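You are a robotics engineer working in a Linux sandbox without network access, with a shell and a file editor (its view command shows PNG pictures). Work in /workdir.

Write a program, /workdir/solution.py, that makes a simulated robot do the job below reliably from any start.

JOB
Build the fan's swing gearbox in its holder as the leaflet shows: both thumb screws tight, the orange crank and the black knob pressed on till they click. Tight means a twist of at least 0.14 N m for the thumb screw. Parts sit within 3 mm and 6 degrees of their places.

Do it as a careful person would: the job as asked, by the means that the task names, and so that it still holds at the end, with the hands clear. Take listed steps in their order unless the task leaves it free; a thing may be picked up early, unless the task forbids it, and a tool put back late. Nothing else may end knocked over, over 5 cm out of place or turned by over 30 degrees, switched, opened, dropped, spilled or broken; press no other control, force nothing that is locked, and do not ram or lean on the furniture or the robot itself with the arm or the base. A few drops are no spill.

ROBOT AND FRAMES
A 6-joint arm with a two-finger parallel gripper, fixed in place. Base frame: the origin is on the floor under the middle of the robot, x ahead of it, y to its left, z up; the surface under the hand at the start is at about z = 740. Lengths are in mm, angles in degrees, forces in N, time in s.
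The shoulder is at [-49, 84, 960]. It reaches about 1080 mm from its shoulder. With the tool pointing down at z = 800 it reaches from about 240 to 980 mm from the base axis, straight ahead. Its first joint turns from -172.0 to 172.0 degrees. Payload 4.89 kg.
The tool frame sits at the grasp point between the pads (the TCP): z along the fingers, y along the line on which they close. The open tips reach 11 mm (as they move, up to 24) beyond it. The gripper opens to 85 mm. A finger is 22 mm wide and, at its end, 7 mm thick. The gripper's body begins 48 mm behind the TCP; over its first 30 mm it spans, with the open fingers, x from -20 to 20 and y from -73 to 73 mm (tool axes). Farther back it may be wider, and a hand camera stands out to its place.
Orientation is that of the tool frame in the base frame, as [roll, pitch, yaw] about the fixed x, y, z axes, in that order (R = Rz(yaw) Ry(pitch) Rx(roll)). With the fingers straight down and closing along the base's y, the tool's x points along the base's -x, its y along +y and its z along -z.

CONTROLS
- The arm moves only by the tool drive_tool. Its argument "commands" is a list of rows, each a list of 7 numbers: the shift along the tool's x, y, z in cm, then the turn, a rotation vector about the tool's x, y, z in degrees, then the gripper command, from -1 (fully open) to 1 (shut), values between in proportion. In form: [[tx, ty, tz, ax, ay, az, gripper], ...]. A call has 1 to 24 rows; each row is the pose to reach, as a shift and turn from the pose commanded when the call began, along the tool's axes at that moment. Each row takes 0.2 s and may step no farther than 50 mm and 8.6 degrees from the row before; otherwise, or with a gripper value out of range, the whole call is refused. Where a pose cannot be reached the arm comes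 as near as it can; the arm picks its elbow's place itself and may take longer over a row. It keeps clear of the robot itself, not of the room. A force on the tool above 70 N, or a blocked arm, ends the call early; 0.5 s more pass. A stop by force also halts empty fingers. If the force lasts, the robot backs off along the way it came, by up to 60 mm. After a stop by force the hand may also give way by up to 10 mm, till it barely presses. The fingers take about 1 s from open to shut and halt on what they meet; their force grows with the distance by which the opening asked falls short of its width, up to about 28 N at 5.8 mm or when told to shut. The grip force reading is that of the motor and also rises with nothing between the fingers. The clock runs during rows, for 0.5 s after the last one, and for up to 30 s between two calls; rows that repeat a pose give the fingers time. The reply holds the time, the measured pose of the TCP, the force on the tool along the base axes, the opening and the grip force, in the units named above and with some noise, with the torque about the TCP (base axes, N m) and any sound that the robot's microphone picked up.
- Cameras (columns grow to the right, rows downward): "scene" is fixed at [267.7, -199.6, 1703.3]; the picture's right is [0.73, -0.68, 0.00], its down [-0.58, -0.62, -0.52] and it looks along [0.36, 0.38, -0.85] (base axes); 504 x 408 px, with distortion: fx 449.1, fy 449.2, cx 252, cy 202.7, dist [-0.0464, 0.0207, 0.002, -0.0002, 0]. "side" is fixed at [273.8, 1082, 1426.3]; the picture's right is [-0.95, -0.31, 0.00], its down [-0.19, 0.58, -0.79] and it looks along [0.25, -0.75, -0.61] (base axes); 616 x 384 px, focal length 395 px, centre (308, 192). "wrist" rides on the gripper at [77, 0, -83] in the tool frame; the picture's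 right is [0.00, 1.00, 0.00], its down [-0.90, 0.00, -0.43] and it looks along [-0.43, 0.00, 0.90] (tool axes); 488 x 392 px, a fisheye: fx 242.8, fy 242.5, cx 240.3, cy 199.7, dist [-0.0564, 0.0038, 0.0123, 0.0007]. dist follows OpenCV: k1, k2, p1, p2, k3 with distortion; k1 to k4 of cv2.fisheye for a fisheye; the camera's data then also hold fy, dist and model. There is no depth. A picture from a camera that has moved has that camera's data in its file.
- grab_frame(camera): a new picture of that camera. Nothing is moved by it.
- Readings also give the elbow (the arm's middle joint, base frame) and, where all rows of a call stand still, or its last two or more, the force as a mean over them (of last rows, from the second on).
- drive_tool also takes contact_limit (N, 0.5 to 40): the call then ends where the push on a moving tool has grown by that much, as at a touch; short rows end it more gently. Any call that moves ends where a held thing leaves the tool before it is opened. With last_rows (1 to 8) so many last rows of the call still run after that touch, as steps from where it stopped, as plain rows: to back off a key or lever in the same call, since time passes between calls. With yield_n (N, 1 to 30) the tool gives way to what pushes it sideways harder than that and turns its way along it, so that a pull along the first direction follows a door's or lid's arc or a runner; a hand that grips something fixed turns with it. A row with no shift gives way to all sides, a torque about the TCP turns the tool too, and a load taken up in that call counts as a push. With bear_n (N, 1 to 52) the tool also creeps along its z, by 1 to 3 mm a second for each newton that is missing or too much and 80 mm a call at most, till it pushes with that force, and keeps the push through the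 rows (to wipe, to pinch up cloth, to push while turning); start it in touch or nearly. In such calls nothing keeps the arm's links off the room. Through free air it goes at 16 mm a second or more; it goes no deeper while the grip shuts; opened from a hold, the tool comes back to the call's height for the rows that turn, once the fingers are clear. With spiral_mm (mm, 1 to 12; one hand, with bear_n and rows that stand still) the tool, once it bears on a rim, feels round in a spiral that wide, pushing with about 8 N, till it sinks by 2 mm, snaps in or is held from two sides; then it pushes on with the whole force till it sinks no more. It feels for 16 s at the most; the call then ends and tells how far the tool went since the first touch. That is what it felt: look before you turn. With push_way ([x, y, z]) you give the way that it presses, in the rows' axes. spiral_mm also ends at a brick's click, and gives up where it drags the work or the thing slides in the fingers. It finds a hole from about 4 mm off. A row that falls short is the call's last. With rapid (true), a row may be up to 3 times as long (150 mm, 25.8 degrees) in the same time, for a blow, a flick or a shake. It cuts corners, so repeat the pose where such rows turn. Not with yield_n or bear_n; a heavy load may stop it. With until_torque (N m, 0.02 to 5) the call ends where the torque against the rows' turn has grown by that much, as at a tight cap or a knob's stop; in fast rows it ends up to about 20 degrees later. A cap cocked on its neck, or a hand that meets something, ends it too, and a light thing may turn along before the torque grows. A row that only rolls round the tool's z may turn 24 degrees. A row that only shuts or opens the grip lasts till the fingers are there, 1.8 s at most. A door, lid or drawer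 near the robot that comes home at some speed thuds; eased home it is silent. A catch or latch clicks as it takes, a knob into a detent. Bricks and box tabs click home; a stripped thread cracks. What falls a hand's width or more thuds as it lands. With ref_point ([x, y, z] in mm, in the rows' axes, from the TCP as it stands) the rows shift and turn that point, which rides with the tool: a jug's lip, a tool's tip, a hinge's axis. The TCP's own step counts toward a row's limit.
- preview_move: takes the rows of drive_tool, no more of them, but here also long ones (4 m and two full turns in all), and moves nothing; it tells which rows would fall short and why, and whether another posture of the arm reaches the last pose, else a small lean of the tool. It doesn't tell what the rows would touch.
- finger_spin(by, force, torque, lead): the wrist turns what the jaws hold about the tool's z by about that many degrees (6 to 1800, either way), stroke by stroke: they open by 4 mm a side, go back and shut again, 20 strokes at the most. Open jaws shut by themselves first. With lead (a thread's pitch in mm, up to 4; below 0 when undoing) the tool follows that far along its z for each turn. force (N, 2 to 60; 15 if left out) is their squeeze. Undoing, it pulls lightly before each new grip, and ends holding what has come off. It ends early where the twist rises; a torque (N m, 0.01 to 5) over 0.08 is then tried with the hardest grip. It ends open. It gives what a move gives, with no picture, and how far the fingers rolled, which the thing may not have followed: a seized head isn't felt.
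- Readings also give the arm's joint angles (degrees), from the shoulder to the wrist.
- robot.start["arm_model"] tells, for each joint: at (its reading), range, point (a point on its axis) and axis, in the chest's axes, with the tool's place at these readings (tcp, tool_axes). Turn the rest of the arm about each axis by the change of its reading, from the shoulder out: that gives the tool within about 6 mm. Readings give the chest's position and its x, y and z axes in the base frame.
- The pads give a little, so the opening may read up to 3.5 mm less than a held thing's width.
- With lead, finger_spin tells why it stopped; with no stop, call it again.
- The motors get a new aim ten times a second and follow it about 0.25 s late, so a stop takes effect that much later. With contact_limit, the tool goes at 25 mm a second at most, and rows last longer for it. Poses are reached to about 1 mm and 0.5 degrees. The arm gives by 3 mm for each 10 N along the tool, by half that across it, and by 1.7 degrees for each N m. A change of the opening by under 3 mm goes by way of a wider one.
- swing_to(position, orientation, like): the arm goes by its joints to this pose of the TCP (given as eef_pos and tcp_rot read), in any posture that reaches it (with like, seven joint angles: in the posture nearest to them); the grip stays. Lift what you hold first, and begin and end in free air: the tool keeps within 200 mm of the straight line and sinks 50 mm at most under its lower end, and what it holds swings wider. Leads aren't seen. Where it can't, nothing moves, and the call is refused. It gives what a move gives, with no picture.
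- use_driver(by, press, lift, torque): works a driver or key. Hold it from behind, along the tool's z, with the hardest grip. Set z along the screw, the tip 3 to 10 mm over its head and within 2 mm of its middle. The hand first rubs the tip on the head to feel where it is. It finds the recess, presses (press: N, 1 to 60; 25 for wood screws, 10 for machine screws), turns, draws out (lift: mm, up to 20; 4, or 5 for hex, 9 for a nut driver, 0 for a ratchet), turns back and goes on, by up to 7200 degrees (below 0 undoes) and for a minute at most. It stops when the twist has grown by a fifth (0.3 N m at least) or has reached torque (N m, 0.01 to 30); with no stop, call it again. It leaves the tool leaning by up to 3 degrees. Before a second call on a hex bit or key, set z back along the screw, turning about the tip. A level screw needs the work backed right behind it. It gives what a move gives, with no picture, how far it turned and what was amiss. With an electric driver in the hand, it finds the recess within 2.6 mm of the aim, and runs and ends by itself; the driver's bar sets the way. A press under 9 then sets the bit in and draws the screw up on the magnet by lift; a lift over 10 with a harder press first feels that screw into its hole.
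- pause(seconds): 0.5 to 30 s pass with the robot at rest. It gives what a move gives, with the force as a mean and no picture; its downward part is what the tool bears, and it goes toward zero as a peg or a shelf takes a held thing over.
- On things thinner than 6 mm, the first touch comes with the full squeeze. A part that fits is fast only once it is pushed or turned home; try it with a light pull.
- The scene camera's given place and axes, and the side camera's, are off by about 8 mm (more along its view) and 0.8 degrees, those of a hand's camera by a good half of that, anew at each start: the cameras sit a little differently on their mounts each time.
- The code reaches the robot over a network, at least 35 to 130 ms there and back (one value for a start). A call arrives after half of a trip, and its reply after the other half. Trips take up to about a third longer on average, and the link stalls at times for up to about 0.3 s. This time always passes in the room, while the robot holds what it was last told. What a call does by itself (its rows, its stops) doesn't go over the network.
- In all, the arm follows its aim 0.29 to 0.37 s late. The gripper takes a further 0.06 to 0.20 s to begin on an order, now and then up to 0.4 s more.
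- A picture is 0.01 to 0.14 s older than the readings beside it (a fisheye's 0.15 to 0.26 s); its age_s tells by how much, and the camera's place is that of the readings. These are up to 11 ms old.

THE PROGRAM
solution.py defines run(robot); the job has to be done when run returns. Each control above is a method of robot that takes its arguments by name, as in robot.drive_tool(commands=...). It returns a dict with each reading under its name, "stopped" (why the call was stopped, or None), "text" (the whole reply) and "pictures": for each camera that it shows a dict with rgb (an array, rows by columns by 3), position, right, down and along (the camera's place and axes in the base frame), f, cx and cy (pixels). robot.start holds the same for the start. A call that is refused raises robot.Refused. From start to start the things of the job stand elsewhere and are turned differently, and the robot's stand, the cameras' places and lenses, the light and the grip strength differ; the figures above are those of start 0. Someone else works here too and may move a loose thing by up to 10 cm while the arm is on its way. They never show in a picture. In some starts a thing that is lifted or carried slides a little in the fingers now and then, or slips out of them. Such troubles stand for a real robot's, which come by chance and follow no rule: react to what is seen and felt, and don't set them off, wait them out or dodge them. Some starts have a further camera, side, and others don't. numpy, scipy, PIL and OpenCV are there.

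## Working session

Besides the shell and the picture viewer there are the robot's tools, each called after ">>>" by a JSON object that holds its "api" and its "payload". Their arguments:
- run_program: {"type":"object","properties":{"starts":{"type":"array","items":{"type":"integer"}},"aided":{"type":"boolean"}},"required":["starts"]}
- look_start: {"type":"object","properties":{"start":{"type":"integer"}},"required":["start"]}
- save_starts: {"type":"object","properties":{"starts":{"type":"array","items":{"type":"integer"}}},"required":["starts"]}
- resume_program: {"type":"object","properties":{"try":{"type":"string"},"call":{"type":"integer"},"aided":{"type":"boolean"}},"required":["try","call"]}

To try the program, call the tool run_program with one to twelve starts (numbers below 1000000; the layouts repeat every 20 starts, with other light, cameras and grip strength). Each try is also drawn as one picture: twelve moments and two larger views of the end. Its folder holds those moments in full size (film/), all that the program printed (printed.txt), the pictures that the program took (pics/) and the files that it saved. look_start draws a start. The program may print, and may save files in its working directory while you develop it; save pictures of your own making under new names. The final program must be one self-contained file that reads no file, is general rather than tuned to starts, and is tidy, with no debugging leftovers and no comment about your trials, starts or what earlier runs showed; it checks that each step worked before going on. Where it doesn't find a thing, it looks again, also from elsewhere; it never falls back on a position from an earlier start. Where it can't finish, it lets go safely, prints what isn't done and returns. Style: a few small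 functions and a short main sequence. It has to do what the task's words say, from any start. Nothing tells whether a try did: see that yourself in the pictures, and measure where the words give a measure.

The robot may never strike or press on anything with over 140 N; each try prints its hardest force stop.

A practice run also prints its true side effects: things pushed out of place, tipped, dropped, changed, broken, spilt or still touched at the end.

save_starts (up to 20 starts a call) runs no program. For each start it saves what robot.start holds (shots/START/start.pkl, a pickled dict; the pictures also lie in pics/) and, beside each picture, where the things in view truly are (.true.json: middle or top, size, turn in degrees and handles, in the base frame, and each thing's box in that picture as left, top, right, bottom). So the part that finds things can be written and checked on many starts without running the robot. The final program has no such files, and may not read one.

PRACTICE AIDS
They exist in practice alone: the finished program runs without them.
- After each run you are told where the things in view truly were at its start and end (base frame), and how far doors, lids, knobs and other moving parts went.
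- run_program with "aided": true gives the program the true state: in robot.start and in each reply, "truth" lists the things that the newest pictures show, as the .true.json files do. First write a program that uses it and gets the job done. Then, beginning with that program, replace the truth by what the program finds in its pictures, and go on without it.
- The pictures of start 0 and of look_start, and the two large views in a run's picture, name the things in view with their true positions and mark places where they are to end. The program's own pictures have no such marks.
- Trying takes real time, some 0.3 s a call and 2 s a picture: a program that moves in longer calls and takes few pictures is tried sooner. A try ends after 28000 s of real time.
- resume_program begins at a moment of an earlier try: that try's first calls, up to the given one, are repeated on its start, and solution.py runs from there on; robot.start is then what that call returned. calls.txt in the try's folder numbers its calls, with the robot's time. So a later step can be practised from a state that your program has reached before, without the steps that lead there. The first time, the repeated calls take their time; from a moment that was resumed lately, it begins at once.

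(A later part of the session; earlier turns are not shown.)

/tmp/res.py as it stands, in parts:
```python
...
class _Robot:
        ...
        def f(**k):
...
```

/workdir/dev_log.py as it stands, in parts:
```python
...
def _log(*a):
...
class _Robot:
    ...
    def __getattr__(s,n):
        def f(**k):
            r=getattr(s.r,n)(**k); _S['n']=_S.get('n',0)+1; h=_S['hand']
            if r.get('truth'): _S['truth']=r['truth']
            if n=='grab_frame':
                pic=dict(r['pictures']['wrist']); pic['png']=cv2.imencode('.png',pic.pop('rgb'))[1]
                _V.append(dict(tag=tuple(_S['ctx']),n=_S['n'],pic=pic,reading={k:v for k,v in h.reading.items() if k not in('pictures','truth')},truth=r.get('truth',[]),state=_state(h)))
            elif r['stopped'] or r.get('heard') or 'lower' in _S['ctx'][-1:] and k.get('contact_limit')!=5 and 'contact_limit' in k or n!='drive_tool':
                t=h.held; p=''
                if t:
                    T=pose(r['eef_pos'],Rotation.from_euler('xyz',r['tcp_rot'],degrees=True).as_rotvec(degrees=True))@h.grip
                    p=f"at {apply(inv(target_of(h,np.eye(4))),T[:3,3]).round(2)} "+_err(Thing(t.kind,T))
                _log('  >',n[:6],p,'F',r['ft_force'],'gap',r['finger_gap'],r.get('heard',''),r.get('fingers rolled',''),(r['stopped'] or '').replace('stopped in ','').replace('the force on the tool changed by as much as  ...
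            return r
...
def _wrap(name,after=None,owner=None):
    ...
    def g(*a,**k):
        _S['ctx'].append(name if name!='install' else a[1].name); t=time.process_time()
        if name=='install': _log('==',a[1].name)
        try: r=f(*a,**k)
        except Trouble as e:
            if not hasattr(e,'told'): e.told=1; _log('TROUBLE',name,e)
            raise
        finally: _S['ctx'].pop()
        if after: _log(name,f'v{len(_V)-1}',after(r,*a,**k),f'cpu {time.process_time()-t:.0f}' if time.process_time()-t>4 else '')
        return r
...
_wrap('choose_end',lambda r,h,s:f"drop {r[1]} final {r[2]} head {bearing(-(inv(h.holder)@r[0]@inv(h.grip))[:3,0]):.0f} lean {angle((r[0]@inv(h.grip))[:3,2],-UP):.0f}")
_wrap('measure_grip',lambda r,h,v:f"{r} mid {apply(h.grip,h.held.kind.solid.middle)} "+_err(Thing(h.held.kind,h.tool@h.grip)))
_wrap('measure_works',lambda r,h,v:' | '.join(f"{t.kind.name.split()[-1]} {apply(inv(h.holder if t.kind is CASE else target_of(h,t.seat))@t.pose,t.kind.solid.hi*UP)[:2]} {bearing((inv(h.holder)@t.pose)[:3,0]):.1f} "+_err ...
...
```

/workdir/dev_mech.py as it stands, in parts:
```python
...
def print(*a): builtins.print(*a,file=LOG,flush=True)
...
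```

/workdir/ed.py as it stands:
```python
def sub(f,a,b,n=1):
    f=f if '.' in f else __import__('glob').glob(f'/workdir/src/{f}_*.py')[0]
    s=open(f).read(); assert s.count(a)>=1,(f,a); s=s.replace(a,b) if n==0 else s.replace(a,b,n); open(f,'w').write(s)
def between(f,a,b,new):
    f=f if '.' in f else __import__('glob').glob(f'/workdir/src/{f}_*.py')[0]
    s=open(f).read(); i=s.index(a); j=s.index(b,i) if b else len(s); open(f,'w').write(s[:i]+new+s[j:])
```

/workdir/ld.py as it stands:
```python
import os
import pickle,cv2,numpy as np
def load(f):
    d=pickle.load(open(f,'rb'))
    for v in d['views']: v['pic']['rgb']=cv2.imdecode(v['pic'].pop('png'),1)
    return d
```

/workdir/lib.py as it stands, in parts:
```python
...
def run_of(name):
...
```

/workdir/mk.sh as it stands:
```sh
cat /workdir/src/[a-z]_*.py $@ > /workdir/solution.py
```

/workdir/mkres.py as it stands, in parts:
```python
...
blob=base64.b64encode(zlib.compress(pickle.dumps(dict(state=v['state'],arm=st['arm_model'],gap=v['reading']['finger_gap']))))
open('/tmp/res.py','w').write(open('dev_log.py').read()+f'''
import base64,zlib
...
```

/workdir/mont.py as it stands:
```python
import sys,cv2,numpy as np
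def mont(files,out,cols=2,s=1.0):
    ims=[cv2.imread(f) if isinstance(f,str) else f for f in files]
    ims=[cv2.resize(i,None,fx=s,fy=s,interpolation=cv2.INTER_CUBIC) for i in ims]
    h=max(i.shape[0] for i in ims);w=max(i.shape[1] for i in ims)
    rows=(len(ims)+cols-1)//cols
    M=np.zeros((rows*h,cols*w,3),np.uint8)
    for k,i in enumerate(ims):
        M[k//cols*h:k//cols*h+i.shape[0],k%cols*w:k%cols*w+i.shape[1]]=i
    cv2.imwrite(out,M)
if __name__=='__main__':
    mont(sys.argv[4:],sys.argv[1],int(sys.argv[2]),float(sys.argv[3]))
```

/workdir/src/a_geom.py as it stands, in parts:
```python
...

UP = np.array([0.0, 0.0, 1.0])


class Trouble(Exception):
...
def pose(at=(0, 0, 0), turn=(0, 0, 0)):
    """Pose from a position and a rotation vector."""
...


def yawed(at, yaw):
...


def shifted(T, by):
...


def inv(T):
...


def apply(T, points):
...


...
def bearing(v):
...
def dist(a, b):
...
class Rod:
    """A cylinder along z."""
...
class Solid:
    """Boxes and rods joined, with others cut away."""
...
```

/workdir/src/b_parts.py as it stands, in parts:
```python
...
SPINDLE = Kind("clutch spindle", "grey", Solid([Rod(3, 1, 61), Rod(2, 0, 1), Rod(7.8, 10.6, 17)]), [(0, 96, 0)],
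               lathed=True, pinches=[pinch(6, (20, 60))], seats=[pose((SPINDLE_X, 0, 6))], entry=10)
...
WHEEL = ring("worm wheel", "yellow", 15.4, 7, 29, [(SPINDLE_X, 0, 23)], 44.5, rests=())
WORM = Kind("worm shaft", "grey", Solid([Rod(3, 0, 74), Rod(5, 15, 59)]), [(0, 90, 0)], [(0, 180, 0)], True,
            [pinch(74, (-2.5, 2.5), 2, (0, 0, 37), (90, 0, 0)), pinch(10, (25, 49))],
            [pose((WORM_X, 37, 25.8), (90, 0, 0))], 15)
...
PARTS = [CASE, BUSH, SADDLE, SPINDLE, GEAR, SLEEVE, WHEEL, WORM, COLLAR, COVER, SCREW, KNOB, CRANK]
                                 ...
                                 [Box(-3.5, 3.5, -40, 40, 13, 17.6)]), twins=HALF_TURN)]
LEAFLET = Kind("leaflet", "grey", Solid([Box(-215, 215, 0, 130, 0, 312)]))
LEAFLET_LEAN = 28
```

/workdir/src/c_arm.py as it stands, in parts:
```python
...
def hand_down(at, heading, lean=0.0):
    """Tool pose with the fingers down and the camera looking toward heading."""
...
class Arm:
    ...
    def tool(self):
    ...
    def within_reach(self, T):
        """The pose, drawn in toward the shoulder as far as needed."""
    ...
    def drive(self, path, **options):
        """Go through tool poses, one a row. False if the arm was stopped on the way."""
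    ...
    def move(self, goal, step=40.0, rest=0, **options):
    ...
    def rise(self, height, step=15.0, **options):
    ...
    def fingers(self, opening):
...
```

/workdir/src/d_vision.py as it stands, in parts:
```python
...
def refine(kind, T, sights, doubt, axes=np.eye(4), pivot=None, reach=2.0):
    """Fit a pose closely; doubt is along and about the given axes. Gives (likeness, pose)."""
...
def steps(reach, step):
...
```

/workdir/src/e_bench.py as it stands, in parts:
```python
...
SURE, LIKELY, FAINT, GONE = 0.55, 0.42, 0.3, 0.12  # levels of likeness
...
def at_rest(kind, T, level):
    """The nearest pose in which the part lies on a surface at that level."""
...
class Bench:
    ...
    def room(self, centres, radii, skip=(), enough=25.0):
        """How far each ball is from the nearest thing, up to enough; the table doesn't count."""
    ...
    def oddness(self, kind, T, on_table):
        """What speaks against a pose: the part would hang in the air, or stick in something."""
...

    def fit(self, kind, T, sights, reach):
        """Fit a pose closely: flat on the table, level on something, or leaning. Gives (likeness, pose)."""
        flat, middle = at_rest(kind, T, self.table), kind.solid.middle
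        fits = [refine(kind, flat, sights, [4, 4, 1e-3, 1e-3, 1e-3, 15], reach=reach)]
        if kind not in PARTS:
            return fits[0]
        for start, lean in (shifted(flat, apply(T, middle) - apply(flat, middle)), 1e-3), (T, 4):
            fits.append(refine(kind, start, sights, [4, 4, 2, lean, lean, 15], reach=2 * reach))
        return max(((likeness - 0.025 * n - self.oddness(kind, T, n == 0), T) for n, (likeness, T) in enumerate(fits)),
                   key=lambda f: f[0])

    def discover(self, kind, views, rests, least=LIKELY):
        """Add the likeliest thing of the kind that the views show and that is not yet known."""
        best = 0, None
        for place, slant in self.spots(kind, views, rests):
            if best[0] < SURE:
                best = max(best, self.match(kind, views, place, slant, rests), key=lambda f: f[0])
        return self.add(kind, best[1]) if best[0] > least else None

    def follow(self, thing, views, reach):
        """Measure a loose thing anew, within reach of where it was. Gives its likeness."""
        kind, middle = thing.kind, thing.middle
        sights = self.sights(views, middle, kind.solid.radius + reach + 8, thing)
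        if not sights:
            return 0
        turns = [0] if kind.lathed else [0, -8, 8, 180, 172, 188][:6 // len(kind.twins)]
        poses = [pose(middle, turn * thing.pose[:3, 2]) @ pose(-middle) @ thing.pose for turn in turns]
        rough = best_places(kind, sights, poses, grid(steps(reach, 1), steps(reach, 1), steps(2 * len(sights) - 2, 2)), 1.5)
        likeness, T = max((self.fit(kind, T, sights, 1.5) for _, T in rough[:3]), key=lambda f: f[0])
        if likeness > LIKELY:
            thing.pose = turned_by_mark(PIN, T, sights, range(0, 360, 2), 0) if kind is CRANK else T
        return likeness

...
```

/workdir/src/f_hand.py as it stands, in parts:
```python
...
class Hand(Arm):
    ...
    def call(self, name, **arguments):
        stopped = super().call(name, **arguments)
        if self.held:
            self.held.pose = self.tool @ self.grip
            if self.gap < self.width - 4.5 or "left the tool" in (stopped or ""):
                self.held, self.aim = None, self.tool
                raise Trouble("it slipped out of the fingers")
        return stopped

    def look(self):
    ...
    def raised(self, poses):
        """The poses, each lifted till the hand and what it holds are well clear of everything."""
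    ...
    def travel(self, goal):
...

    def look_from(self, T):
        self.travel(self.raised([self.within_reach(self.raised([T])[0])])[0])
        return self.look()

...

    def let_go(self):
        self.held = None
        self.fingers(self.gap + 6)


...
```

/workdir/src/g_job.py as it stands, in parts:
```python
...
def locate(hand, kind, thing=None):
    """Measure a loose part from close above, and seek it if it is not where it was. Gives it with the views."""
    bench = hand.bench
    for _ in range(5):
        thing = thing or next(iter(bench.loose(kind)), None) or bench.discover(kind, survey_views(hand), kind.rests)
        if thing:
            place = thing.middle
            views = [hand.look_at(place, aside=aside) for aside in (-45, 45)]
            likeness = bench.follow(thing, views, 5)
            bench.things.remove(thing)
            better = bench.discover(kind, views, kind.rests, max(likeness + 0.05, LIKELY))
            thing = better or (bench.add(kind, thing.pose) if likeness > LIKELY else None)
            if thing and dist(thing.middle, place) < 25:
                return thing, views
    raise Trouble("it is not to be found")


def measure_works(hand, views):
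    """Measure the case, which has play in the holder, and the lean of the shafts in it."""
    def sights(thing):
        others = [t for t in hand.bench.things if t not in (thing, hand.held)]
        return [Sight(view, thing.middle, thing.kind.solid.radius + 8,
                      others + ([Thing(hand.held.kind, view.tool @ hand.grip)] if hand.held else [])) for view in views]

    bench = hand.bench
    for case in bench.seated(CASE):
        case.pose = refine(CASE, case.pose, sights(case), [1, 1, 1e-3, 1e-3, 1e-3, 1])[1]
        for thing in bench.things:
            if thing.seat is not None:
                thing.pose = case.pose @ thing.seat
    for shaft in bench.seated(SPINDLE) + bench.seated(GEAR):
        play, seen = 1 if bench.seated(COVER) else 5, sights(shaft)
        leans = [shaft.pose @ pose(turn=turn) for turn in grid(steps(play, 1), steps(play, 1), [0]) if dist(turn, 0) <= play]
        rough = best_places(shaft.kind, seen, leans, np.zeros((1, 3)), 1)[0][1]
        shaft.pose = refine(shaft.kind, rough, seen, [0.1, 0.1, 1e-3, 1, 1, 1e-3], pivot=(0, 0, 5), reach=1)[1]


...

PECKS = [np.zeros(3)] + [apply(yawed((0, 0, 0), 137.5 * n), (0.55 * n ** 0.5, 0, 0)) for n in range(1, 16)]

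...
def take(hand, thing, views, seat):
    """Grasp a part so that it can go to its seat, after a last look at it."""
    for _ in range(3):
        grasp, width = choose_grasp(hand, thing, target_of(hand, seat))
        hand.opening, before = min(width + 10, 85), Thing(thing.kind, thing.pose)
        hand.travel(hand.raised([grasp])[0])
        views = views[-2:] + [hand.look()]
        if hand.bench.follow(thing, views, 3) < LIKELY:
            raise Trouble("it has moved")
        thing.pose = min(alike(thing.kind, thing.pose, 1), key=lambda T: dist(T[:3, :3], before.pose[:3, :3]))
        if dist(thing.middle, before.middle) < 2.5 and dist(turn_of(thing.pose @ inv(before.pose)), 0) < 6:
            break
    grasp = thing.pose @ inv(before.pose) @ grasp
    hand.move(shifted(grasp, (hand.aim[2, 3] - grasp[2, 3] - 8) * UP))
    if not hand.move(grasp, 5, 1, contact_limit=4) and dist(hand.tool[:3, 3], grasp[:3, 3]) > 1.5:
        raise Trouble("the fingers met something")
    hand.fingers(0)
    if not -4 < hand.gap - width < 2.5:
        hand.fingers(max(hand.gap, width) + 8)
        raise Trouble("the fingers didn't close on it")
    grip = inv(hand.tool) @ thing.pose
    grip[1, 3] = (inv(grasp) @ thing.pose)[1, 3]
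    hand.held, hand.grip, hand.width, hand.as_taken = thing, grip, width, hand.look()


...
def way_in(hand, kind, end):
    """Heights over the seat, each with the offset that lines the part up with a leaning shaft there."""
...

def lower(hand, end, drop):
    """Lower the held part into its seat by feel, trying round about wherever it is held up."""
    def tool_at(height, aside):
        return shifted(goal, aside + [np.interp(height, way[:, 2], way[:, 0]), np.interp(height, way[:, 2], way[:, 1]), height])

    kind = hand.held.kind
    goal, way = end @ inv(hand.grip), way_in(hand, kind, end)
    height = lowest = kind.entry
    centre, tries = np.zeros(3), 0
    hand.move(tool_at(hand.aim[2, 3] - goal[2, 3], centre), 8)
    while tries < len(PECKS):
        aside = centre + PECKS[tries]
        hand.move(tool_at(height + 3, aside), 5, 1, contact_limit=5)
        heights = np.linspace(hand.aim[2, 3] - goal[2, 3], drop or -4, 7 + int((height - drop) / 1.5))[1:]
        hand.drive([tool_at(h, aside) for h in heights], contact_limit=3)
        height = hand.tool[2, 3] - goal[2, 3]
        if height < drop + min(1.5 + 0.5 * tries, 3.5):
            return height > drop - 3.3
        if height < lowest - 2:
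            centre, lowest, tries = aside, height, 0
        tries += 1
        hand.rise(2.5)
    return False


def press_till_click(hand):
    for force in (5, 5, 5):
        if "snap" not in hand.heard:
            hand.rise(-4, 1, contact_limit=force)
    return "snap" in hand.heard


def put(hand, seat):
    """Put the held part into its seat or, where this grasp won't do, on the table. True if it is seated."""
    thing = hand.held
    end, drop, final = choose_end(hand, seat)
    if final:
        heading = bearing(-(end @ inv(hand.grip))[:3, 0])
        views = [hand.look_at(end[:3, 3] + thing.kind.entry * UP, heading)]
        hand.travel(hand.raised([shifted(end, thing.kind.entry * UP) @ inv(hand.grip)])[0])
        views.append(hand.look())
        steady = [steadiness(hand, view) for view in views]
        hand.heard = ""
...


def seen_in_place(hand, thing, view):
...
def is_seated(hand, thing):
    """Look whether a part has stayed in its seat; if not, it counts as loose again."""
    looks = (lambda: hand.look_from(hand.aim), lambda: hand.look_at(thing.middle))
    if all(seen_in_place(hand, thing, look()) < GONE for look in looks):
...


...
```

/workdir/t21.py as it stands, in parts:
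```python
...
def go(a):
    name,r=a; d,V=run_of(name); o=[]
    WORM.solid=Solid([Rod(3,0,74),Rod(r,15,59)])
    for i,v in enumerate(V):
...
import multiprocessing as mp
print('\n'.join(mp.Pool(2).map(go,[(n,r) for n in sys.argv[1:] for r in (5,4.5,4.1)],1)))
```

View /workdir/v/a.png

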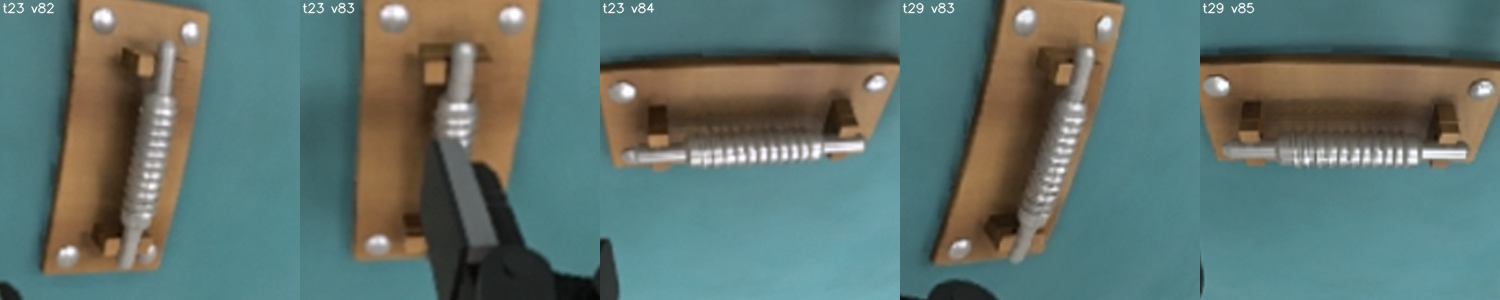

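```bash
cd /workdir && export OMP_NUM_THREADS=1 OPENBLAS_NUM_THREADS=1 && python - <<'E'
from ed import *
between('e','    def fit(self','    def discover(self','''    def fit(self, kind, T, sights, reach):
        """Fit a pose closely: flat on the table, in its wooden rest, level on something, or leaning. Gives (likeness, pose)."""
        def attempt(start, lift, lean, odd):
            likeness, S = refine(kind, start, sights, [4, 4, lift, lean, lean, 15], reach=reach * (1 + lift / 2))
            return likeness - odd - (self.oddness(kind, S, start is flat) if kind in PARTS else 0), S

        flat = at_rest(kind, T, self.table)
        fits, height = [attempt(flat, FIXED, FIXED, 0)], (apply(T, kind.solid.middle) - apply(flat, kind.solid.middle))[2]
        if abs(height - PERCHES.get(kind, np.inf)) < 5:
            fits.append(attempt(shifted(flat, PERCHES[kind] * UP), FIXED, FIXED, -0.06))
        if kind in PARTS:
            fits += [attempt(shifted(flat, height * UP), 2, FIXED, 0.025), attempt(T, 2, 4, 0.05)]
        return max(fits, key=lambda f: f[0])

''')
sub('a','UP = np.array([0.0, 0.0, 1.0])\n','UP = np.array([0.0, 0.0, 1.0])\nFIXED = 1e-3  # the doubt about a measure that a fit may not change\n')
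sub('g','[1, 1, 1e-3, 1e-3, 1e-3, 1]','[1, 1, FIXED, FIXED, FIXED, 1]')
sub('g','[0.1, 0.1, 1e-3, 1, 1, 1e-3]','[0.1, 0.1, FIXED, 1, 1, FIXED]')
sub('b','LEAFLET = Kind','PERCHES = {SPINDLE: 9.3, WORM: 11.5}  # how high these parts lie in their rests\nLEAFLET = Kind')
sub('b','Solid([Rod(3, 0, 74), Rod(5, 15, 59)])','Solid([Rod(2, 0, 74), Rod(3, 1.5, 72.5), Rod(4.5, 15, 59)])')
sub('t21.py','Solid([Rod(3,0,74),Rod(r,15,59)])','Solid([Rod(2,0,74),Rod(2.9,1.5,72.5),Rod(r,15,59)]) if r<4.55 else Solid([Rod(2.8,0.3,73.7),Rod(4.4,15,59)])')
sub('t21.py','(5,4.5,4.1)','(4.6,4.5,4.2)')
E
python t21.py 016_start2{1,3,5,8,9} 015_start7
```

```text
21 r4.6 0.50 [-0.1  0.9 -0.2] 90 | 0.47 [-0.   0.8 -0.2] 90
21 r4.5 0.50 [0.9 0.9 0.5] 92 | 0.45 [-0.1  0.5 -0.1] 90
21 r4.2 0.60 [-0.3  1.1 -0.4] 90 | 0.45 [-0.5  0.8 -0.4] 90
23 r4.6 0.47 [ 0.7 -2.9  3.6] 86 | 0.44 [1.2 0.8 0.1] 90
23 r4.5 0.44 [-0.1 -0.5  0.2] 90 | 0.38 [-1. -3.  4.] 85
23 r4.2 0.41 [-1. -3.  4.] 85 | 0.38 [-1. -3.  4.] 85
25 r4.6 0.45 [ 0.2  0.2 -0.2] 90 | 0.47 [-0.4  1.7 -2.5] 90
25 r4.5 0.45 [ 0.2 -0.  -0.1] 90 | 0.45 [ 1.4  0.4 -0.1] 90
25 r4.2 0.50 [-0.2  1.  -1.3] 90 | 0.44 [-0.3  1.6 -2.1] 90
28 r4.6 0.45 [ 0.4 -0.9  0.2] 90 | 0.41 [ 1.1  0.9 -0.1] 86
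28 r4.5 0.49 [ 0.5 -0.4  0.3] 90 | 0.46 [ 0.5 -0.4  0.3] 90
28 r4.2 0.42 [ 1.1  0.9 -0.1] 86 | 0.40 [ 1.1  0.9 -0.1] 86
29 r4.6 0.62 [ 1.1  1.9 -1.3] 90 | 0.51 [ 0.3  0.6 -0.2] 90
29 r4.5 0.52 [ 0.1  0.7 -0.1] 90 | 0.49 [-0.2  0.6 -0.1] 90
29 r4.2 0.53 [ 0.4  1.2 -0.4] 90 | 0.51 [ 1.2  2.4 -1.7] 91
t7 r4.6 0.46 [ 0.2 -0.9 -0.2] 90 | 0.46 [ 0.2 -0.9 -0.2] 90
t7 r4.5 0.67 [-0.3 -0.2 -0.1] 90 | 0.50 [-0.3 -0.9 -0.1] 90
t7 r4.2 0.48 [-0.4 -0.9 -0.4] 90 | 0.47 [-0.2 -1.  -0.4] 90
```

```bash
cd /workdir && export OMP_NUM_THREADS=1 OPENBLAS_NUM_THREADS=1 && python - <<'E'
from ed import *
sub('e','FIXED, FIXED, -0.06','FIXED, FIXED, -0.1')
sub('e','''        if likeness > LIKELY:
            thing.pose = turned''','''        if likeness > FAINT:
            thing.pose = turned''')
between('f','    def look_from','    def let_go','''    def feasible(self, T):
        return self.raised([self.within_reach(self.raised([T])[0])])[0]

    def look_from(self, T):
        self.travel(self.feasible(T))
        return self.look()

    def look_at(self, place, heading=None, asides=(0,)):
        """Looks from straight above, or from so far to the camera's side, with the hand turned as there is room."""
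        def over(heading):
            return [hand_down(place, heading) @ pose((-self.lens.mount[0, 3], aside, -45)) for aside in asides]

        if heading is None:
            outward = bearing(place - self.base)
            heading = outward + min(steps(135, 45), key=lambda turn: abs(turn) / 6 + max(
                dist(T, self.feasible(T)) for T in over(outward + turn)))
        return [self.look_from(T) for T in over(heading)]

''')
sub('f','''                self.held, self.aim = None, self.tool
''','''                self.held, self.aim = None, self.tool
                self.fingers(self.width + 10)
''')
sub('g','views = [hand.look_at(place, aside=aside) for aside in (-45, 45)]','views = hand.look_at(place, asides=(-40, 40))')
sub('g','views = [hand.look_at(end[:3, 3] + thing.kind.entry * UP, heading)]','views = hand.look_at(end[:3, 3] + thing.kind.entry * UP, heading)')
sub('g','lambda: hand.look_at(thing.middle))','lambda: hand.look_at(thing.middle)[0])')
sub('g','if hand.bench.follow(thing, views, 3) < LIKELY:','if hand.bench.follow(thing, views, 3) < FAINT or seen_in_place(hand, thing, views[-1]) < GONE:')
sub('g','(0.55 * n ** 0.5, 0, 0)) for n in range(1, 16)]','(0.7 * n ** 0.5, 0, 0)) for n in range(1, 12)]')
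between('g','def lower','def press_till','''def wriggle(hand):
    """Twist the held part to and fro under a light push, so that a chamfer can lead it in."""
    kind, middle = hand.held.kind, hand.held.middle
    twist = 8 if kind.lathed and kind is not WORM else 1.5
    hand.drive([yawed(middle - min(n / 2, 2) * UP, twist * np.sin(n * np.pi / 4)) @ pose(-middle) @ hand.aim
                for n in range(1, 13)], contact_limit=12)


def lower(hand, end, drop):
    """Lower the held part into its seat by feel, trying round about wherever it is held up."""
    def tool_at(height):
        return shifted(goal, aside + [np.interp(height, way[:, 2], way[:, 0]), np.interp(height, way[:, 2], way[:, 1]), height])

    def sink():
        top, bottom = hand.aim[2, 3] - goal[2, 3], drop or -4
        hand.drive([tool_at(h) for h in np.linspace(top, bottom, 3 + int(abs(top - bottom) / 1.5))[1:]], contact_limit=3)
        return hand.tool[2, 3] - goal[2, 3]

    kind = hand.held.kind
    goal, way = end @ inv(hand.grip), way_in(hand, kind, end)
    height = lowest = kind.entry
    centre, tries = np.zeros(3), 0
    while tries < len(PECKS):
        aside, down = centre + PECKS[tries], drop + min(1.5 + 0.5 * tries, 3.3)
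        hand.move(tool_at(height + 3), 5, 1, contact_limit=5)
        height = sink()
        if height > down:
            wriggle(hand)
            height = sink()
        if height <= down:
            return height > drop - 3.3
        if height < lowest - 2:
            centre, lowest, tries = aside, height, 0
        tries += 1
        hand.rise(3.5)
    return False


''')
sub('g','''    centre, tries = np.zeros(3), 0
    while''','''    centre, aside, tries = np.zeros(3), np.zeros(3), 0
    hand.move(tool_at(hand.aim[2, 3] - goal[2, 3]), 8)
    while''')
sub('dev_log.py',"_log('TROUBLE',name,e)","_log('TROUBLE',name,e,'gap',_S.get('gap'))")
sub('dev_log.py',"            if n=='grab_frame':","            if h.opening==0 and 'finger_gap' in r: _S['gap']=r['finger_gap']\n            if n=='grab_frame':")
E
sh mk.sh dev_log.py; python -c "import solution"; cat > rep.sh <<'E'
# rep.sh RUN : a short line a start
for d in runs/$1_start*; do echo "$d $(grep -m1 survey $d/log.txt | sed -E 's/.*(cpu.*)/\1/')"; awk '/==/{if(n) printf "%s:%s t%d %s| ", n, l, c, s; n=substr($NF,1,4); c=0; l=""; s=""} /> drive_ at/{c++} / follow /{l=l" "$5} /steadiness/{if($5<0.4) s=s"!"$5} END{printf "%s:%s t%d %s\n", n,l,c,s}' $d/log.txt | sed 's/ 0\./ ./g'; grep -E "measure_grip" $d/log.txt | grep -vE "tilt (0|1|2)/(0|1|2|3|179|180|178) |tilt (88|89|90|91|92)/" | cut -c1-140; done
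E
```

```text
(no output)
```

>>> {"api": "run_program", "payload": {"starts": [24,30,31,35,39,42], "aided": true}}

```text
start 24: the program ran to its end; ended at 1113 s after 481 calls; force stops 0; side effects: none; picture: runs/018_start24/film.png
truly, at the start (base frame, mm): gear case middle [242.0, 718.0, 759.0], turned -160.0 degrees; brass bush middle [88.0, 893.0, 746.0], turned 171.0 degrees; brass bush middle [158.0, 891.0, 746.0], turned 138.0 degrees; worm saddle middle [387.0, 559.0, 750.0], turned 115.0 degrees; worm saddle middle [184.0, 797.0, 750.0], turned -100.0 degrees; large gear middle [604.0, 472.0, 767.0], turned 95.0 degrees; clutch spindle middle [651.0, 622.0, 780.0], turned -45.0 degrees; worm wheel middle [578.0, 797.0, 743.0], turned 52.0 degrees; clutch collar middle [817.0, 632.0, 743.0], turned 12.0 degrees; gear sleeve middle [574.0, 402.0, 747.0], turned 85.0 degrees; worm shaft middle [226.0, 990.0, 756.0], turned -45.0 degrees; gearbox cover middle [362.0, 819.0, 752.0], turned 99.0 degrees; thumb screw middle [455.0, 624.0, 755.0], turned 23.0 degrees; thumb screw middle [591.0, 642.0, 760.0], turned -145.0 degrees; pull knob middle [551.0, 603.0, 751.0], turned -150.0 degrees; swing crank middle [557.0, 545.0, 749.0], turned -81.0 degrees
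truly, at the end (base frame, mm): gear case middle [434.0, 716.0, 769.0], turned -45.0 degrees; brass bush middle [425.0, 721.0, 760.0], turned 175.0 degrees; brass bush middle [443.0, 703.0, 760.0], turned 150.0 degrees; worm saddle middle [391.0, 716.0, 778.0], turned 135.0 degrees; worm saddle middle [428.0, 754.0, 778.0], turned -45.0 degrees; large gear middle [443.0, 703.0, 783.0], turned 70.0 degrees; clutch spindle middle [425.0, 722.0, 787.0], turned -42.0 degrees; worm wheel middle [425.0, 721.0, 776.0], turned 80.0 degrees; worm shaft middle [409.0, 735.0, 776.0], turned -44.0 degrees; gearbox cover middle [432.0, 714.0, 794.0], turned -45.0 degrees; thumb screw middle [468.0, 678.0, 794.0], turned 4.0 degrees; thumb screw middle [395.0, 750.0, 794.0], turned -178.0 degrees; pull knob middle [425.0, 722.0, 819.0], turned -153.0 degrees; swing crank middle [443.0, 703.0, 809.0], turned -44.0 degrees; leaflet middle [605.0, 1012.0, 873.0], turned -51.0 degrees

start 30: the program ran to its end; ended at 1035 s after 448 calls; force stops 0; side effects: none; picture: runs/018_start30/film.png
truly, at the start (base frame, mm): gear case middle [131.0, 715.0, 759.0], turned -156.0 degrees; brass bush middle [456.0, 542.0, 746.0], turned 160.0 degrees; brass bush middle [40.0, 902.0, 746.0], turned -119.0 degrees; worm saddle middle [134.0, 873.0, 750.0], turned -95.0 degrees; worm saddle middle [23.0, 862.0, 750.0], turned -156.0 degrees; large gear middle [314.0, 483.0, 767.0], turned 137.0 degrees; clutch spindle middle [545.0, 587.0, 780.0], turned -45.0 degrees; worm wheel middle [179.0, 609.0, 743.0], turned 119.0 degrees; clutch collar middle [560.0, 666.0, 743.0], turned 123.0 degrees; gear sleeve middle [448.0, 491.0, 747.0], turned -122.0 degrees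; worm shaft middle [120.0, 955.0, 756.0], turned -45.0 degrees; gearbox cover middle [388.0, 758.0, 752.0], turned 43.0 degrees; thumb screw middle [688.0, 548.0, 755.0], turned 98.0 degrees; thumb screw middle [430.0, 459.0, 755.0], turned -53.0 degrees; pull knob middle [436.0, 701.0, 751.0], turned 56.0 degrees; swing crank middle [223.0, 477.0, 749.0], turned -31.0 degrees
truly, at the end (base frame, mm): gear case middle [327.0, 681.0, 769.0], turned -45.0 degrees; brass bush middle [337.0, 668.0, 760.0], turned -108.0 degrees; worm saddle middle [322.0, 719.0, 778.0], turned -45.0 degrees; worm saddle middle [285.0, 681.0, 778.0], turned -44.0 degrees; large gear middle [337.0, 668.0, 783.0], turned 136.0 degrees; clutch spindle middle [318.0, 686.0, 787.0], turned -48.0 degrees; worm wheel middle [318.0, 686.0, 776.0], turned 145.0 degrees; worm shaft middle [303.0, 699.0, 776.0], turned -44.0 degrees; gearbox cover middle [326.0, 679.0, 794.0], turned -44.0 degrees; thumb screw middle [289.0, 715.0, 794.0], turned 65.0 degrees; thumb screw middle [361.0, 643.0, 794.0], turned -93.0 degrees; pull knob middle [318.0, 686.0, 819.0], turned 62.0 degrees; swing crank middle [337.0, 667.0, 809.0], turned -44.0 degrees; leaflet middle [536.0, 899.0, 873.0], turned -46.0 degrees

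start 31: the program ran to its end; ended at 272 s after 122 calls; force stops 0; side effects: none; picture: runs/018_start31/film.png
truly, at the start (base frame, mm): gear case middle [891.0, 611.0, 759.0], turned 144.0 degrees; brass bush middle [682.0, 348.0, 746.0], turned -139.0 degrees; brass bush middle [581.0, 504.0, 746.0], turned 22.0 degrees; worm saddle middle [638.0, 85.0, 750.0], turned -83.0 degrees; worm saddle middle [499.0, 306.0, 750.0], turned 169.0 degrees; large gear middle [706.0, 254.0, 777.0], turned -29.0 degrees; clutch spindle middle [800.0, -20.0, 780.0], turned -90.0 degrees; worm wheel middle [706.0, -170.0, 743.0], turned -150.0 degrees; clutch collar middle [798.0, 115.0, 743.0], turned 140.0 degrees; gear sleeve middle [798.0, 294.0, 747.0], turned 112.0 degrees; worm shaft middle [760.0, 541.0, 756.0], turned -90.0 degrees; gearbox cover middle [673.0, 654.0, 746.0], turned 166.0 degrees; thumb screw middle [893.0, -78.0, 755.0], turned -17.0 degrees; thumb screw middle [608.0, 15.0, 755.0], turned -45.0 degrees; pull knob middle [621.0, 234.0, 751.0], turned 155.0 degrees; swing crank middle [504.0, 58.0, 749.0], turned -81.0 degrees
truly, at the end (base frame, mm): gear case middle [891.0, 611.0, 759.0], turned 144.0 degrees; brass bush middle [682.0, 348.0, 746.0], turned -139.0 degrees; worm saddle middle [638.0, 85.0, 750.0], turned -83.0 degrees; worm saddle middle [499.0, 306.0, 750.0], turned 169.0 degrees; large gear middle [692.0, 265.0, 774.0], turned -18.0 degrees; clutch spindle middle [800.0, -20.0, 780.0], turned -90.0 degrees; worm wheel middle [706.0, -170.0, 743.0], turned -150.0 degrees; clutch collar middle [798.0, 115.0, 743.0], turned 140.0 degrees; gear sleeve middle [798.0, 294.0, 747.0], turned 112.0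 degrees; worm shaft middle [760.0, 541.0, 756.0], turned -90.0 degrees; gearbox cover middle [673.0, 654.0, 746.0], turned 166.0 degrees; thumb screw middle [893.0, -78.0, 755.0], turned -17.0 degrees; thumb screw middle [608.0, 15.0, 755.0], turned -45.0 degrees; pull knob middle [621.0, 234.0, 751.0], turned 155.0 degrees; swing crank middle [504.0, 58.0, 749.0], turned -81.0 degrees; leaflet middle [1011.0, 234.0, 873.0], turned -89.0 degrees
The gear case: the fingers didn't close on it.
The gear case: the fingers met something.
The gear case: the fingers met something.
The gear case: the fingers met something.
The gear case: the fingers met something.
The gear case: the fingers met something.
The gear case: the fingers met something.
The gear case: the fingers met something.
The gear case: the fingers met something.
The gear case: the fingers met something.
Not done: the gear case could not be fitted.

start 35: the program ran to its end; ended at 256 s after 118 calls; force stops 0; side effects: none; picture: runs/018_start35/film.png
truly, at the start (base frame, mm): gear case middle [529.0, 522.0, 759.0], turned 178.0 degrees; brass bush middle [542.0, 409.0, 746.0], turned 43.0 degrees; brass bush middle [502.0, 167.0, 746.0], turned 145.0 degrees; worm saddle middle [388.0, 519.0, 750.0], turned -60.0 degrees; worm saddle middle [439.0, 620.0, 750.0], turned -167.0 degrees; large gear middle [662.0, 321.0, 777.0], turned 32.0 degrees; clutch spindle middle [750.0, 130.0, 780.0], turned -90.0 degrees; worm wheel middle [473.0, 445.0, 743.0], turned -107.0 degrees; clutch collar middle [619.0, 148.0, 743.0], turned -15.0 degrees; gear sleeve middle [604.0, 205.0, 747.0], turned -9.0 degrees; worm shaft middle [710.0, 691.0, 756.0], turned -90.0 degrees;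 gearbox cover middle [662.0, 464.0, 752.0], turned 109.0 degrees; thumb screw middle [754.0, 34.0, 760.0], turned -42.0 degrees; thumb screw middle [824.0, 226.0, 755.0], turned -17.0 degrees; pull knob middle [606.0, 107.0, 751.0], turned 151.0 degrees; swing crank middle [737.0, -10.0, 749.0], turned 92.0 degrees
truly, at the end (base frame, mm): gear case middle [529.0, 522.0, 759.0], turned 178.0 degrees; brass bush middle [542.0, 409.0, 746.0], turned 43.0 degrees; brass bush middle [502.0, 167.0, 746.0], turned 145.0 degrees; worm saddle middle [388.0, 519.0, 750.0], turned -60.0 degrees; worm saddle middle [439.0, 620.0, 750.0], turned -167.0 degrees; large gear middle [658.0, 338.0, 774.0], turned 45.0 degrees; clutch spindle middle [750.0, 130.0, 780.0], turned -90.0 degrees; worm wheel middle [473.0, 445.0, 743.0], turned -107.0 degrees; clutch collar middle [619.0, 148.0, 743.0], turned -15.0 degrees; gear sleeve middle [604.0, 205.0, 747.0], turned -9.0 degrees; worm shaft middle [710.0, 691.0, 756.0], turned -90.0 degrees; gearbox cover middle [662.0, 464.0, 752.0], turned 109.0 degrees; thumb screw middle [754.0, 34.0, 760.0], turned -42.0 degrees; thumb screw middle [824.0, 226.0, 755.0], turned -17.0 degrees; pull knob middle [606.0, 107.0, 751.0], turned 151.0 degrees; swing crank middle [737.0, -10.0, 749.0], turned 92.0 degrees
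The gear case: it has moved.
The gear case: the fingers met something.
The gear case: the fingers met something.
The gear case: the fingers met something.
The gear case: the fingers met something.
The gear case: the fingers met something.
The gear case: the fingers met something.
The gear case: the fingers met something.
The gear case: the fingers met something.
The gear case: the fingers met something.
Not done: the gear case could not be fitted.

start 39: the program ran to its end; ended at 1118 s after 503 calls; force stops 0; side effects: none; picture: runs/018_start39/film.png
truly, at the start (base frame, mm): gear case middle [694.0, 803.0, 759.0], turned 159.0 degrees; brass bush middle [651.0, 200.0, 746.0], turned 176.0 degrees; worm saddle middle [458.0, 730.0, 750.0], turned -89.0 degrees; worm saddle middle [640.0, 475.0, 750.0], turned -134.0 degrees; large gear middle [565.0, 521.0, 767.0], turned -126.0 degrees; clutch spindle middle [750.0, 130.0, 780.0], turned -90.0 degrees; worm wheel middle [539.0, 273.0, 743.0], turned -121.0 degrees; clutch collar middle [799.0, 336.0, 743.0], turned -175.0 degrees; gear sleeve middle [571.0, 418.0, 747.0], turned 109.0 degrees; worm shaft middle [710.0, 691.0, 756.0], turned -90.0 degrees; gearbox cover middle [768.0, 496.0, 754.0], turned 88.0 degrees; thumb screw middle [737.0, 301.0, 755.0], turned -49.0 degrees; thumb screw middle [560.0, 215.0, 755.0], turned -158.0 degrees; pull knob middle [475.0, 2.0, 751.0], turned 70.0 degrees; swing crank middle [479.0, 385.0, 749.0], turned -120.0 degrees
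truly, at the end (base frame, mm): gear case middle [663.0, 350.0, 769.0], turned -90.0 degrees; worm saddle middle [633.0, 380.0, 778.0], turned -90.0 degrees; worm saddle middle [686.0, 381.0, 778.0], turned -90.0 degrees; large gear middle [660.0, 333.0, 783.0], turned -121.0 degrees; clutch spindle middle [660.0, 360.0, 787.0], turned -80.0 degrees; worm wheel middle [660.0, 360.0, 776.0], turned -74.0 degrees; gear sleeve middle [661.0, 333.0, 779.0], turned 151.0 degrees; worm shaft middle [659.0, 380.0, 776.0], turned -89.0 degrees; gearbox cover middle [660.0, 349.0, 794.0], turned -89.0 degrees; thumb screw middle [660.0, 299.0, 794.0], turned -91.0 degrees; thumb screw middle [660.0, 401.0, 794.0], turned -57.0 degrees; pull knob middle [660.0, 360.0, 819.0], turned 66.0 degrees; swing crank middle [661.0, 333.0, 809.0], turned -90.0 degrees; leaflet middle [951.0, 251.0, 873.0], turned -90.0 degrees
The worm wheel: it has moved.

start 42: the program ran to its end; ended at 1003 s after 447 calls; force stops 0; side effects: none; picture: runs/018_start42/film.png
truly, at the start (base frame, mm): gear case middle [-19.0, 670.0, 759.0], turned -10.0 degrees; brass bush middle [190.0, 779.0, 746.0], turned -74.0 degrees; brass bush middle [151.0, 648.0, 746.0], turned -29.0 degrees; worm saddle middle [229.0, 451.0, 750.0], turned 111.0 degrees; worm saddle middle [197.0, 474.0, 750.0], turned 94.0 degrees; large gear middle [336.0, 465.0, 767.0], turned -138.0 degrees; clutch spindle middle [545.0, 516.0, 780.0], turned -45.0 degrees; worm wheel middle [443.0, 435.0, 743.0], turned -160.0 degrees; clutch collar middle [507.0, 630.0, 743.0], turned 173.0 degrees; gear sleeve middle [686.0, 430.0, 747.0], turned 122.0 degrees; worm shaft middle [120.0,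 884.0, 756.0], turned -45.0 degrees; gearbox cover middle [212.0, 809.0, 755.0], turned 154.0 degrees; thumb screw middle [345.0, 384.0, 755.0], turned 171.0 degrees; thumb screw middle [441.0, 511.0, 755.0], turned -53.0 degrees; pull knob middle [560.0, 412.0, 751.0], turned -20.0 degrees; swing crank middle [443.0, 359.0, 749.0], turned 120.0 degrees
truly, at the end (base frame, mm): gear case middle [328.0, 610.0, 769.0], turned -45.0 degrees; brass bush middle [337.0, 596.0, 760.0], turned -101.0 degrees; brass bush middle [318.0, 615.0, 760.0], turned -36.0 degrees; worm saddle middle [285.0, 610.0, 778.0], turned 135.0 degrees; worm saddle middle [322.0, 648.0, 778.0], turned -45.0 degrees; large gear middle [337.0, 596.0, 783.0], turned -98.0 degrees; clutch spindle middle [318.0, 615.0, 787.0], turned -37.0 degrees; worm wheel middle [318.0, 615.0, 776.0], turned 156.0 degrees; worm shaft middle [303.0, 629.0, 776.0], turned -44.0 degrees; gearbox cover middle [325.0, 608.0, 794.0], turned -45.0 degrees; thumb screw middle [289.0, 644.0, 794.0], turned 130.0 degrees; thumb screw middle [362.0, 572.0, 794.0], turned -93.0 degrees; pull knob middle [318.0, 615.0, 819.0], turned -16.0 degrees; swing crank middle [337.0, 596.0, 809.0], turned -45.0 degrees; leaflet middle [470.0, 884.0, 873.0], turned -44.0 degrees
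```

```bash
cd /workdir; sh rep.sh 018; for s in 31 35; do grep -E "discover v18" runs/018_start$s/log.txt | grep -E "NONE|gear" | sed -E 's/ +/ /g' | cut -c1-100; sed -n '/== gear case/,$p' runs/018_start$s/log.txt | head -14 | sed -E 's/ +/ /g' | cut -c1-130; done
```

```text
runs/018_start24 cpu 65
case: .80 .76 t1 | bush: .88 .87 t1 | bush: .87 .86 t1 | sadd: .71 .71 t1 !0.39| sadd: .75 .76 t1 | spin: .58 .59 t1 | gear: .70 .66 t1 | slee: .89 .90 t2 | whee: .69 .77 t1 | shaf: .53 .48 t1 | coll: .92 .93 t2 | cove: .74 .71 t16 | scre: .10 .73 .79 t1 | scre: .74 .70 t1 | knob: .83 .85 t1 | cran: .78 .80 t1 
runs/018_start30 cpu 64
case: .81 .77 t1 | bush: .88 .86 t3 | bush: .88 .86 t3 | sadd: .68 .71 t1 | sadd: .76 .76 t3 | spin: .62 .62 t1 | gear: .70 .72 t1 | slee: .93 .95 t2 | whee: .65 .69 t1 | shaf: .48 .57 t1 | coll: .92 .92 t2 | cove: .79 .78 t2 | scre: .87 .87 t1 | scre: .90 .88 t1 | knob: .84 .84 t1 | cran: .81 .79 t1 
runs/018_start31 cpu 63
case: .73 .51 .23 .65 .68 .69 .67 .67 .66 .66 .64 .66 .65 .66 .66 .68 .67 .69 .67 .66 t0 
runs/018_start35 cpu 66
case: .72 .54 .49 .68 .73 .68 .71 .70 .71 .68 .70 .68 .71 .69 .72 .68 .73 .70 .74 .69 t0 
runs/018_start39 cpu 68
case: .55 .58 t1 | bush: .82 .86 t1 | bush: .86 .86 t1 | sadd: .73 .76 t3 | sadd: .67 .67 t1 | spin: .61 .62 t1 | gear: .72 .72 t1 | slee: .91 .92 t2 | whee: .65 .43 .02 .63 .73 t1 | shaf: .55 .50 t1 | coll: .91 .90 t2 | cove: .64 .60 t22 | scre: .89 .86 t1 | scre: .72 .70 .63 .63 t1 | knob: .87 .87 t1 | cran: .81 .77 t1 
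runs/018_start42 cpu 64
case: .78 .75 t3 | bush: .88 .87 t3 | bush: .89 .84 t3 | sadd: .72 .73 t1 | sadd: .69 .70 t1 | spin: .63 .63 t1 | gear: .70 .72 t1 | slee: .87 .86 t2 | whee: .66 .69 t1 | shaf: .63 .65 t1 | coll: .94 .92 t2 | cove: .62 .56 t1 | scre: .89 .87 t1 | scre: .84 .84 t1 | knob: .73 .71 t1 | cran: .80 .70 t1 
[39 73s] discover v18 gear case err [-0.6 -0.4 -0.1] tilt 0/0 yaw 145/144 cpu 11
[39 73s] discover v18 large gear err [-0.2 -0.3 -0.5] tilt 0/0 
[39 73s] discover v18 gearbox cover err [-0.7 0. -0.2] tilt 0/0 yaw 166/166 cpu 9
[39 73s] discover v18 gear sleeve err [-0.6 -0.8 0.4] tilt 0/0 
[39 73s] == gear case
[43 111s] follow v20 0.73 err [-0.4 0. 0.1] tilt 0/0 
[43 111s] discover v20 large gear NONE 
[45 119s] follow v21 0.51 err [ 16.6 -11. 3.2] tilt 0/32 
[45 119s] seen_in_place v21 0.14 
[49 124s] TROUBLE take the fingers didn't close on it gap 0.2
[53 130s] follow v23 0.23 err [ 15.6 -13. 3.2] tilt 0/33 
[53 130s] discover v23 large gear err [ 0.1 -0.3 -0. ] tilt 33/33 
[55 137s] follow v24 0.65 err [ 0. -0.3 -0.5] tilt 33/33 
[55 137s] seen_in_place v24 0.70 
[57 139s] > drive_ F [-1.3, 0.5, 0.2] gap 16.1 row 4: touch
[57 140s] TROUBLE take the fingers met something gap 0.2
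[61 146s] follow v26 0.68 err [-0.5 0.1 -0.1] tilt 33/33 
[61 146s] discover v26 large gear NONE 
[39 70s] discover v18 gear case err [0.1 0.8 0.2] tilt 0/0 yaw 178/178 cpu 14
[39 70s] discover v18 large gear err [0. 0.4 0.1] tilt 0/0 
[39 70s] discover v18 gearbox cover err [0.5 0.5 0. ] tilt 6/6 yaw 109/109 cpu 8
[39 70s] discover v18 gear sleeve err [-0.1 0.1 0.7] tilt 0/0 
[39 70s] == gear case
[43 108s] follow v20 0.72 err [-0.3 0.4 1.2] tilt 0/0 
[43 108s] discover v20 large gear NONE 
[45 115s] follow v21 0.54 err [ 5.6 -17.5 3.3] tilt 0/32 
[45 115s] seen_in_place v21 0.12 
[45 115s] TROUBLE take it has moved gap None
[49 121s] follow v23 0.49 err [ 0.3 -10.2 1. ] tilt 5/32 
[49 121s] discover v23 large gear err [-0.2 -0.8 0.4] tilt 33/32 
[51 128s] follow v24 0.68 err [-0.2 -0.6 0.5] tilt 33/32 
[51 128s] seen_in_place v24 0.66 
[53 129s] > drive_ F [-0.1, 0.6, 0.5] gap 16.2 row 5: touch
[53 131s] TROUBLE take the fingers met something gap None
[57 137s] follow v26 0.73 err [-0.4 -0.7 0.4] tilt 33/33 
[57 137s] discover v26 large gear NONE 
```

```bash
cd /workdir && export OMP_NUM_THREADS=1 OPENBLAS_NUM_THREADS=1; for s in 24 39; do sed -n '/== gearbox cover/,/== thumb/p' runs/018_start$s/log.txt | grep -vE "steadi|seen_in|NONE" | sed -E 's/ +/ /g; s/> drive_ at//; s/F \[.*//; s/^\[[0-9]+ [0-9]+s\]//' | awk '/^  \[/{c++; if(c%2&&c>2) next} {print}' | cut -c1-170; done; sed -n '/== thumb/,$p' runs/018_start24/log.txt | head -4| cut -c1-100; sed -n '/== worm wheel/,$p' runs/018_start39/log.txt | head -9| cut -c1-100; python - <<'E'
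from lib import *
for n in ('018_start31','018_start35'):
    d,V=run_of(n); print(n,[ (v.tool[:3,3].round(0).tolist(),v.gap) for v in V[20:22]])
E
```

```text
 == gearbox cover
 follow v99 0.74 err [-0.1 0. -0.1] tilt 11/11 yaw 99/99 
 follow v100 0.71 err [-0.3 0. 0.2] tilt 11/11 yaw 99/99 
 take v101 w 44 gap 44.6 gf 30.4 lean 11 tip [ 3.2 -0.3 4.9] err [-0.3 0. 0.2] tilt 11/11 yaw 99/99 
 choose_end v101 drop 0.0 final True head 90 lean 0 
 measure_grip v103 None mid [-0.63 3.28 20.5 ] err [-0.4 0.3 0.5] tilt 0/1 yaw -45/-45 
 measure_works v103 case [-0.13 -0.17] 0.2 tilt 0/0 yaw -45/-45 | spindle [-0.17 -0.04] 0.2 tilt 0/0 | gear [-2.97 -0.02] 0.2 tilt 3/0 
 choose_end v103 drop 0.0 final True head 90 lean 0 
  [-2.81 0.29 61.52] err [0.3 0.4 0.6] tilt 0/1 yaw -45/-45 
  [-3.19 0.43 61.44] err [ 0.1 -0.3 0.5] tilt 0/0 yaw -45/-45 
  [-4.08 -0.18 61.44] err [ 0.1 -0.1 0.5] tilt 0/0 yaw -45/-45 
  [-4.37 -0.29 61.34] err [-0.2 0. 0.4] tilt 0/1 yaw -45/-45 
  [-3.59 0.54 61.43] err [-0.1 0.1 0.5] tilt 0/0 yaw -45/-45 
  [-4.29 0.52 61.56] err [-0.6 -0.5 0.6] tilt 0/1 yaw -45/-45 
  [-3.87 0.82 61.44] err [-0.1 -0.5 0.5] tilt 0/0 yaw -45/-45 
  [-4.46 -0.69 61.54] err [-0.6 -0.2 0.6] tilt 0/0 yaw -45/-45 
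  [ 0.56 0.02 38.53] err [-0.5 -0.2 0.6] tilt 0/0 yaw -45/-45 
 lower v103 True drop 0.0 
 is_seated v104 True err [-0.9 0.2 0.1] tilt 0/0 yaw -45/-45 
 == thumb screw
 == gearbox cover
 follow v102 0.64 err [0.1 0.2 0.1] tilt 8/8 yaw 88/88 
 follow v103 0.60 err [0. 0.1 0. ] tilt 8/8 yaw 88/88 
 take v104 w 17.6 gap 17.2 gf 28.2 lean 8 tip [-9.8 0.1 5.7] err [-1. 0.1 0. ] tilt 8/8 yaw 88/89 
 choose_end v104 drop 0.0 final True head 25 lean 0 
 measure_grip v106 None mid [-8.48 -4.26 23.51] err [-0.4 -0.6 -0.4] tilt 0/0 yaw -89/-89 
 measure_works v106 case [-0.45 -0.27] -0.1 tilt 0/0 yaw -90/-90 | spindle [ 0.44 -0.17] -0.1 tilt 0/0 | gear [-3.27 0.12] -0.1 tilt 3/0 
 choose_end v106 drop 0.0 final True head 24 lean 0 
  [-2.53 0.61 60.2 ] err [-0.6 0.1 -1.1] tilt 0/2 yaw -90/-90 
  [-2.91 -0.25 59.94] err [-0.5 0.5 -0.4] tilt 0/2 yaw -90/-90 
  [-4.83 0.6 58.57] err [-0.6 0.3 -1.7] tilt 0/4 yaw -90/-89 
  [-4.25 -0.39 58.67] err [-0.6 -0.2 -0.6] tilt 0/5 yaw -90/-90 
  [-2.31 0.15 58.41] err [-0.1 -0.2 -0.9] tilt 0/5 yaw -90/-89 
  [-4.92 1.27 58.71] err [ 0.1 -0.6 -0.6] tilt 0/5 yaw -90/-89 
  [-5.01 1.26 58.75] err [ 0.1 -0.5 -0.5] tilt 0/5 yaw -90/-90 
  [-2.91 -0.85 58.44] err [-0.1 0.5 -0.9] tilt 0/5 yaw -90/-89 
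  [-2.48 0.68 58.66] err [-0.5 -0. -0.6] tilt 0/5 yaw -90/-89 
  [-2.39 1.16 58.42] err [-0.1 -0.1 -0.9] tilt 0/5 yaw -90/-89 
  [-5.28 0.78 58.29] err [-0.4 -0.2 -1. ] tilt 0/5 yaw -90/-90 
  [ 1.08 -0.75 37.84] err [ 0. -0.6 -0.4] tilt 0/0 yaw -90/-89 
 lower v106 True drop 0.0 
 is_seated v107 True err [ 0.8 0.5 -0.3] tilt 0/0 yaw -90/-89 
 == thumb screw
[321 689s]  == thumb screw
[325 696s]   follow v106 0.10 err [ 6.8 55.1  7.7] tilt 0/65 
[325 696s]   discover v106 thumb screw err [-0.6  0.2 -0.2] tilt 66/65 
[329 705s]   follow v108 0.73 err [-0.3  0.4 -0.2] tilt 66/65 
[204 423s]  == worm wheel
[208 431s]   follow v76 0.65 err [-0.4  0.6  0.3] tilt 0/0 
[208 431s]   discover v76 worm wheel NONE 
[210 438s]   follow v77 0.43 err [63.6 47.6  0.3] tilt 0/0 
[210 438s]   seen_in_place v77 0.02 
[210 438s]   TROUBLE take it has moved gap 11.6
[214 446s]   follow v79 0.02 err [63.6 47.6  0.3] tilt 0/0 
[214 446s]   discover v79 worm wheel err [-0.2 -0.3  0.3] tilt 0/0 
[218 452s]   follow v81 0.63 err [-0.5 -0.   0.3] tilt 0/0 
018_start31 [([762.0, 318.0, 822.0], 85.2), ([706.0, 254.0, 804.0], 16.0)]
018_start35 [([715.0, 395.0, 823.0], 85.2), ([661.0, 321.0, 806.0], 16.2)]
```

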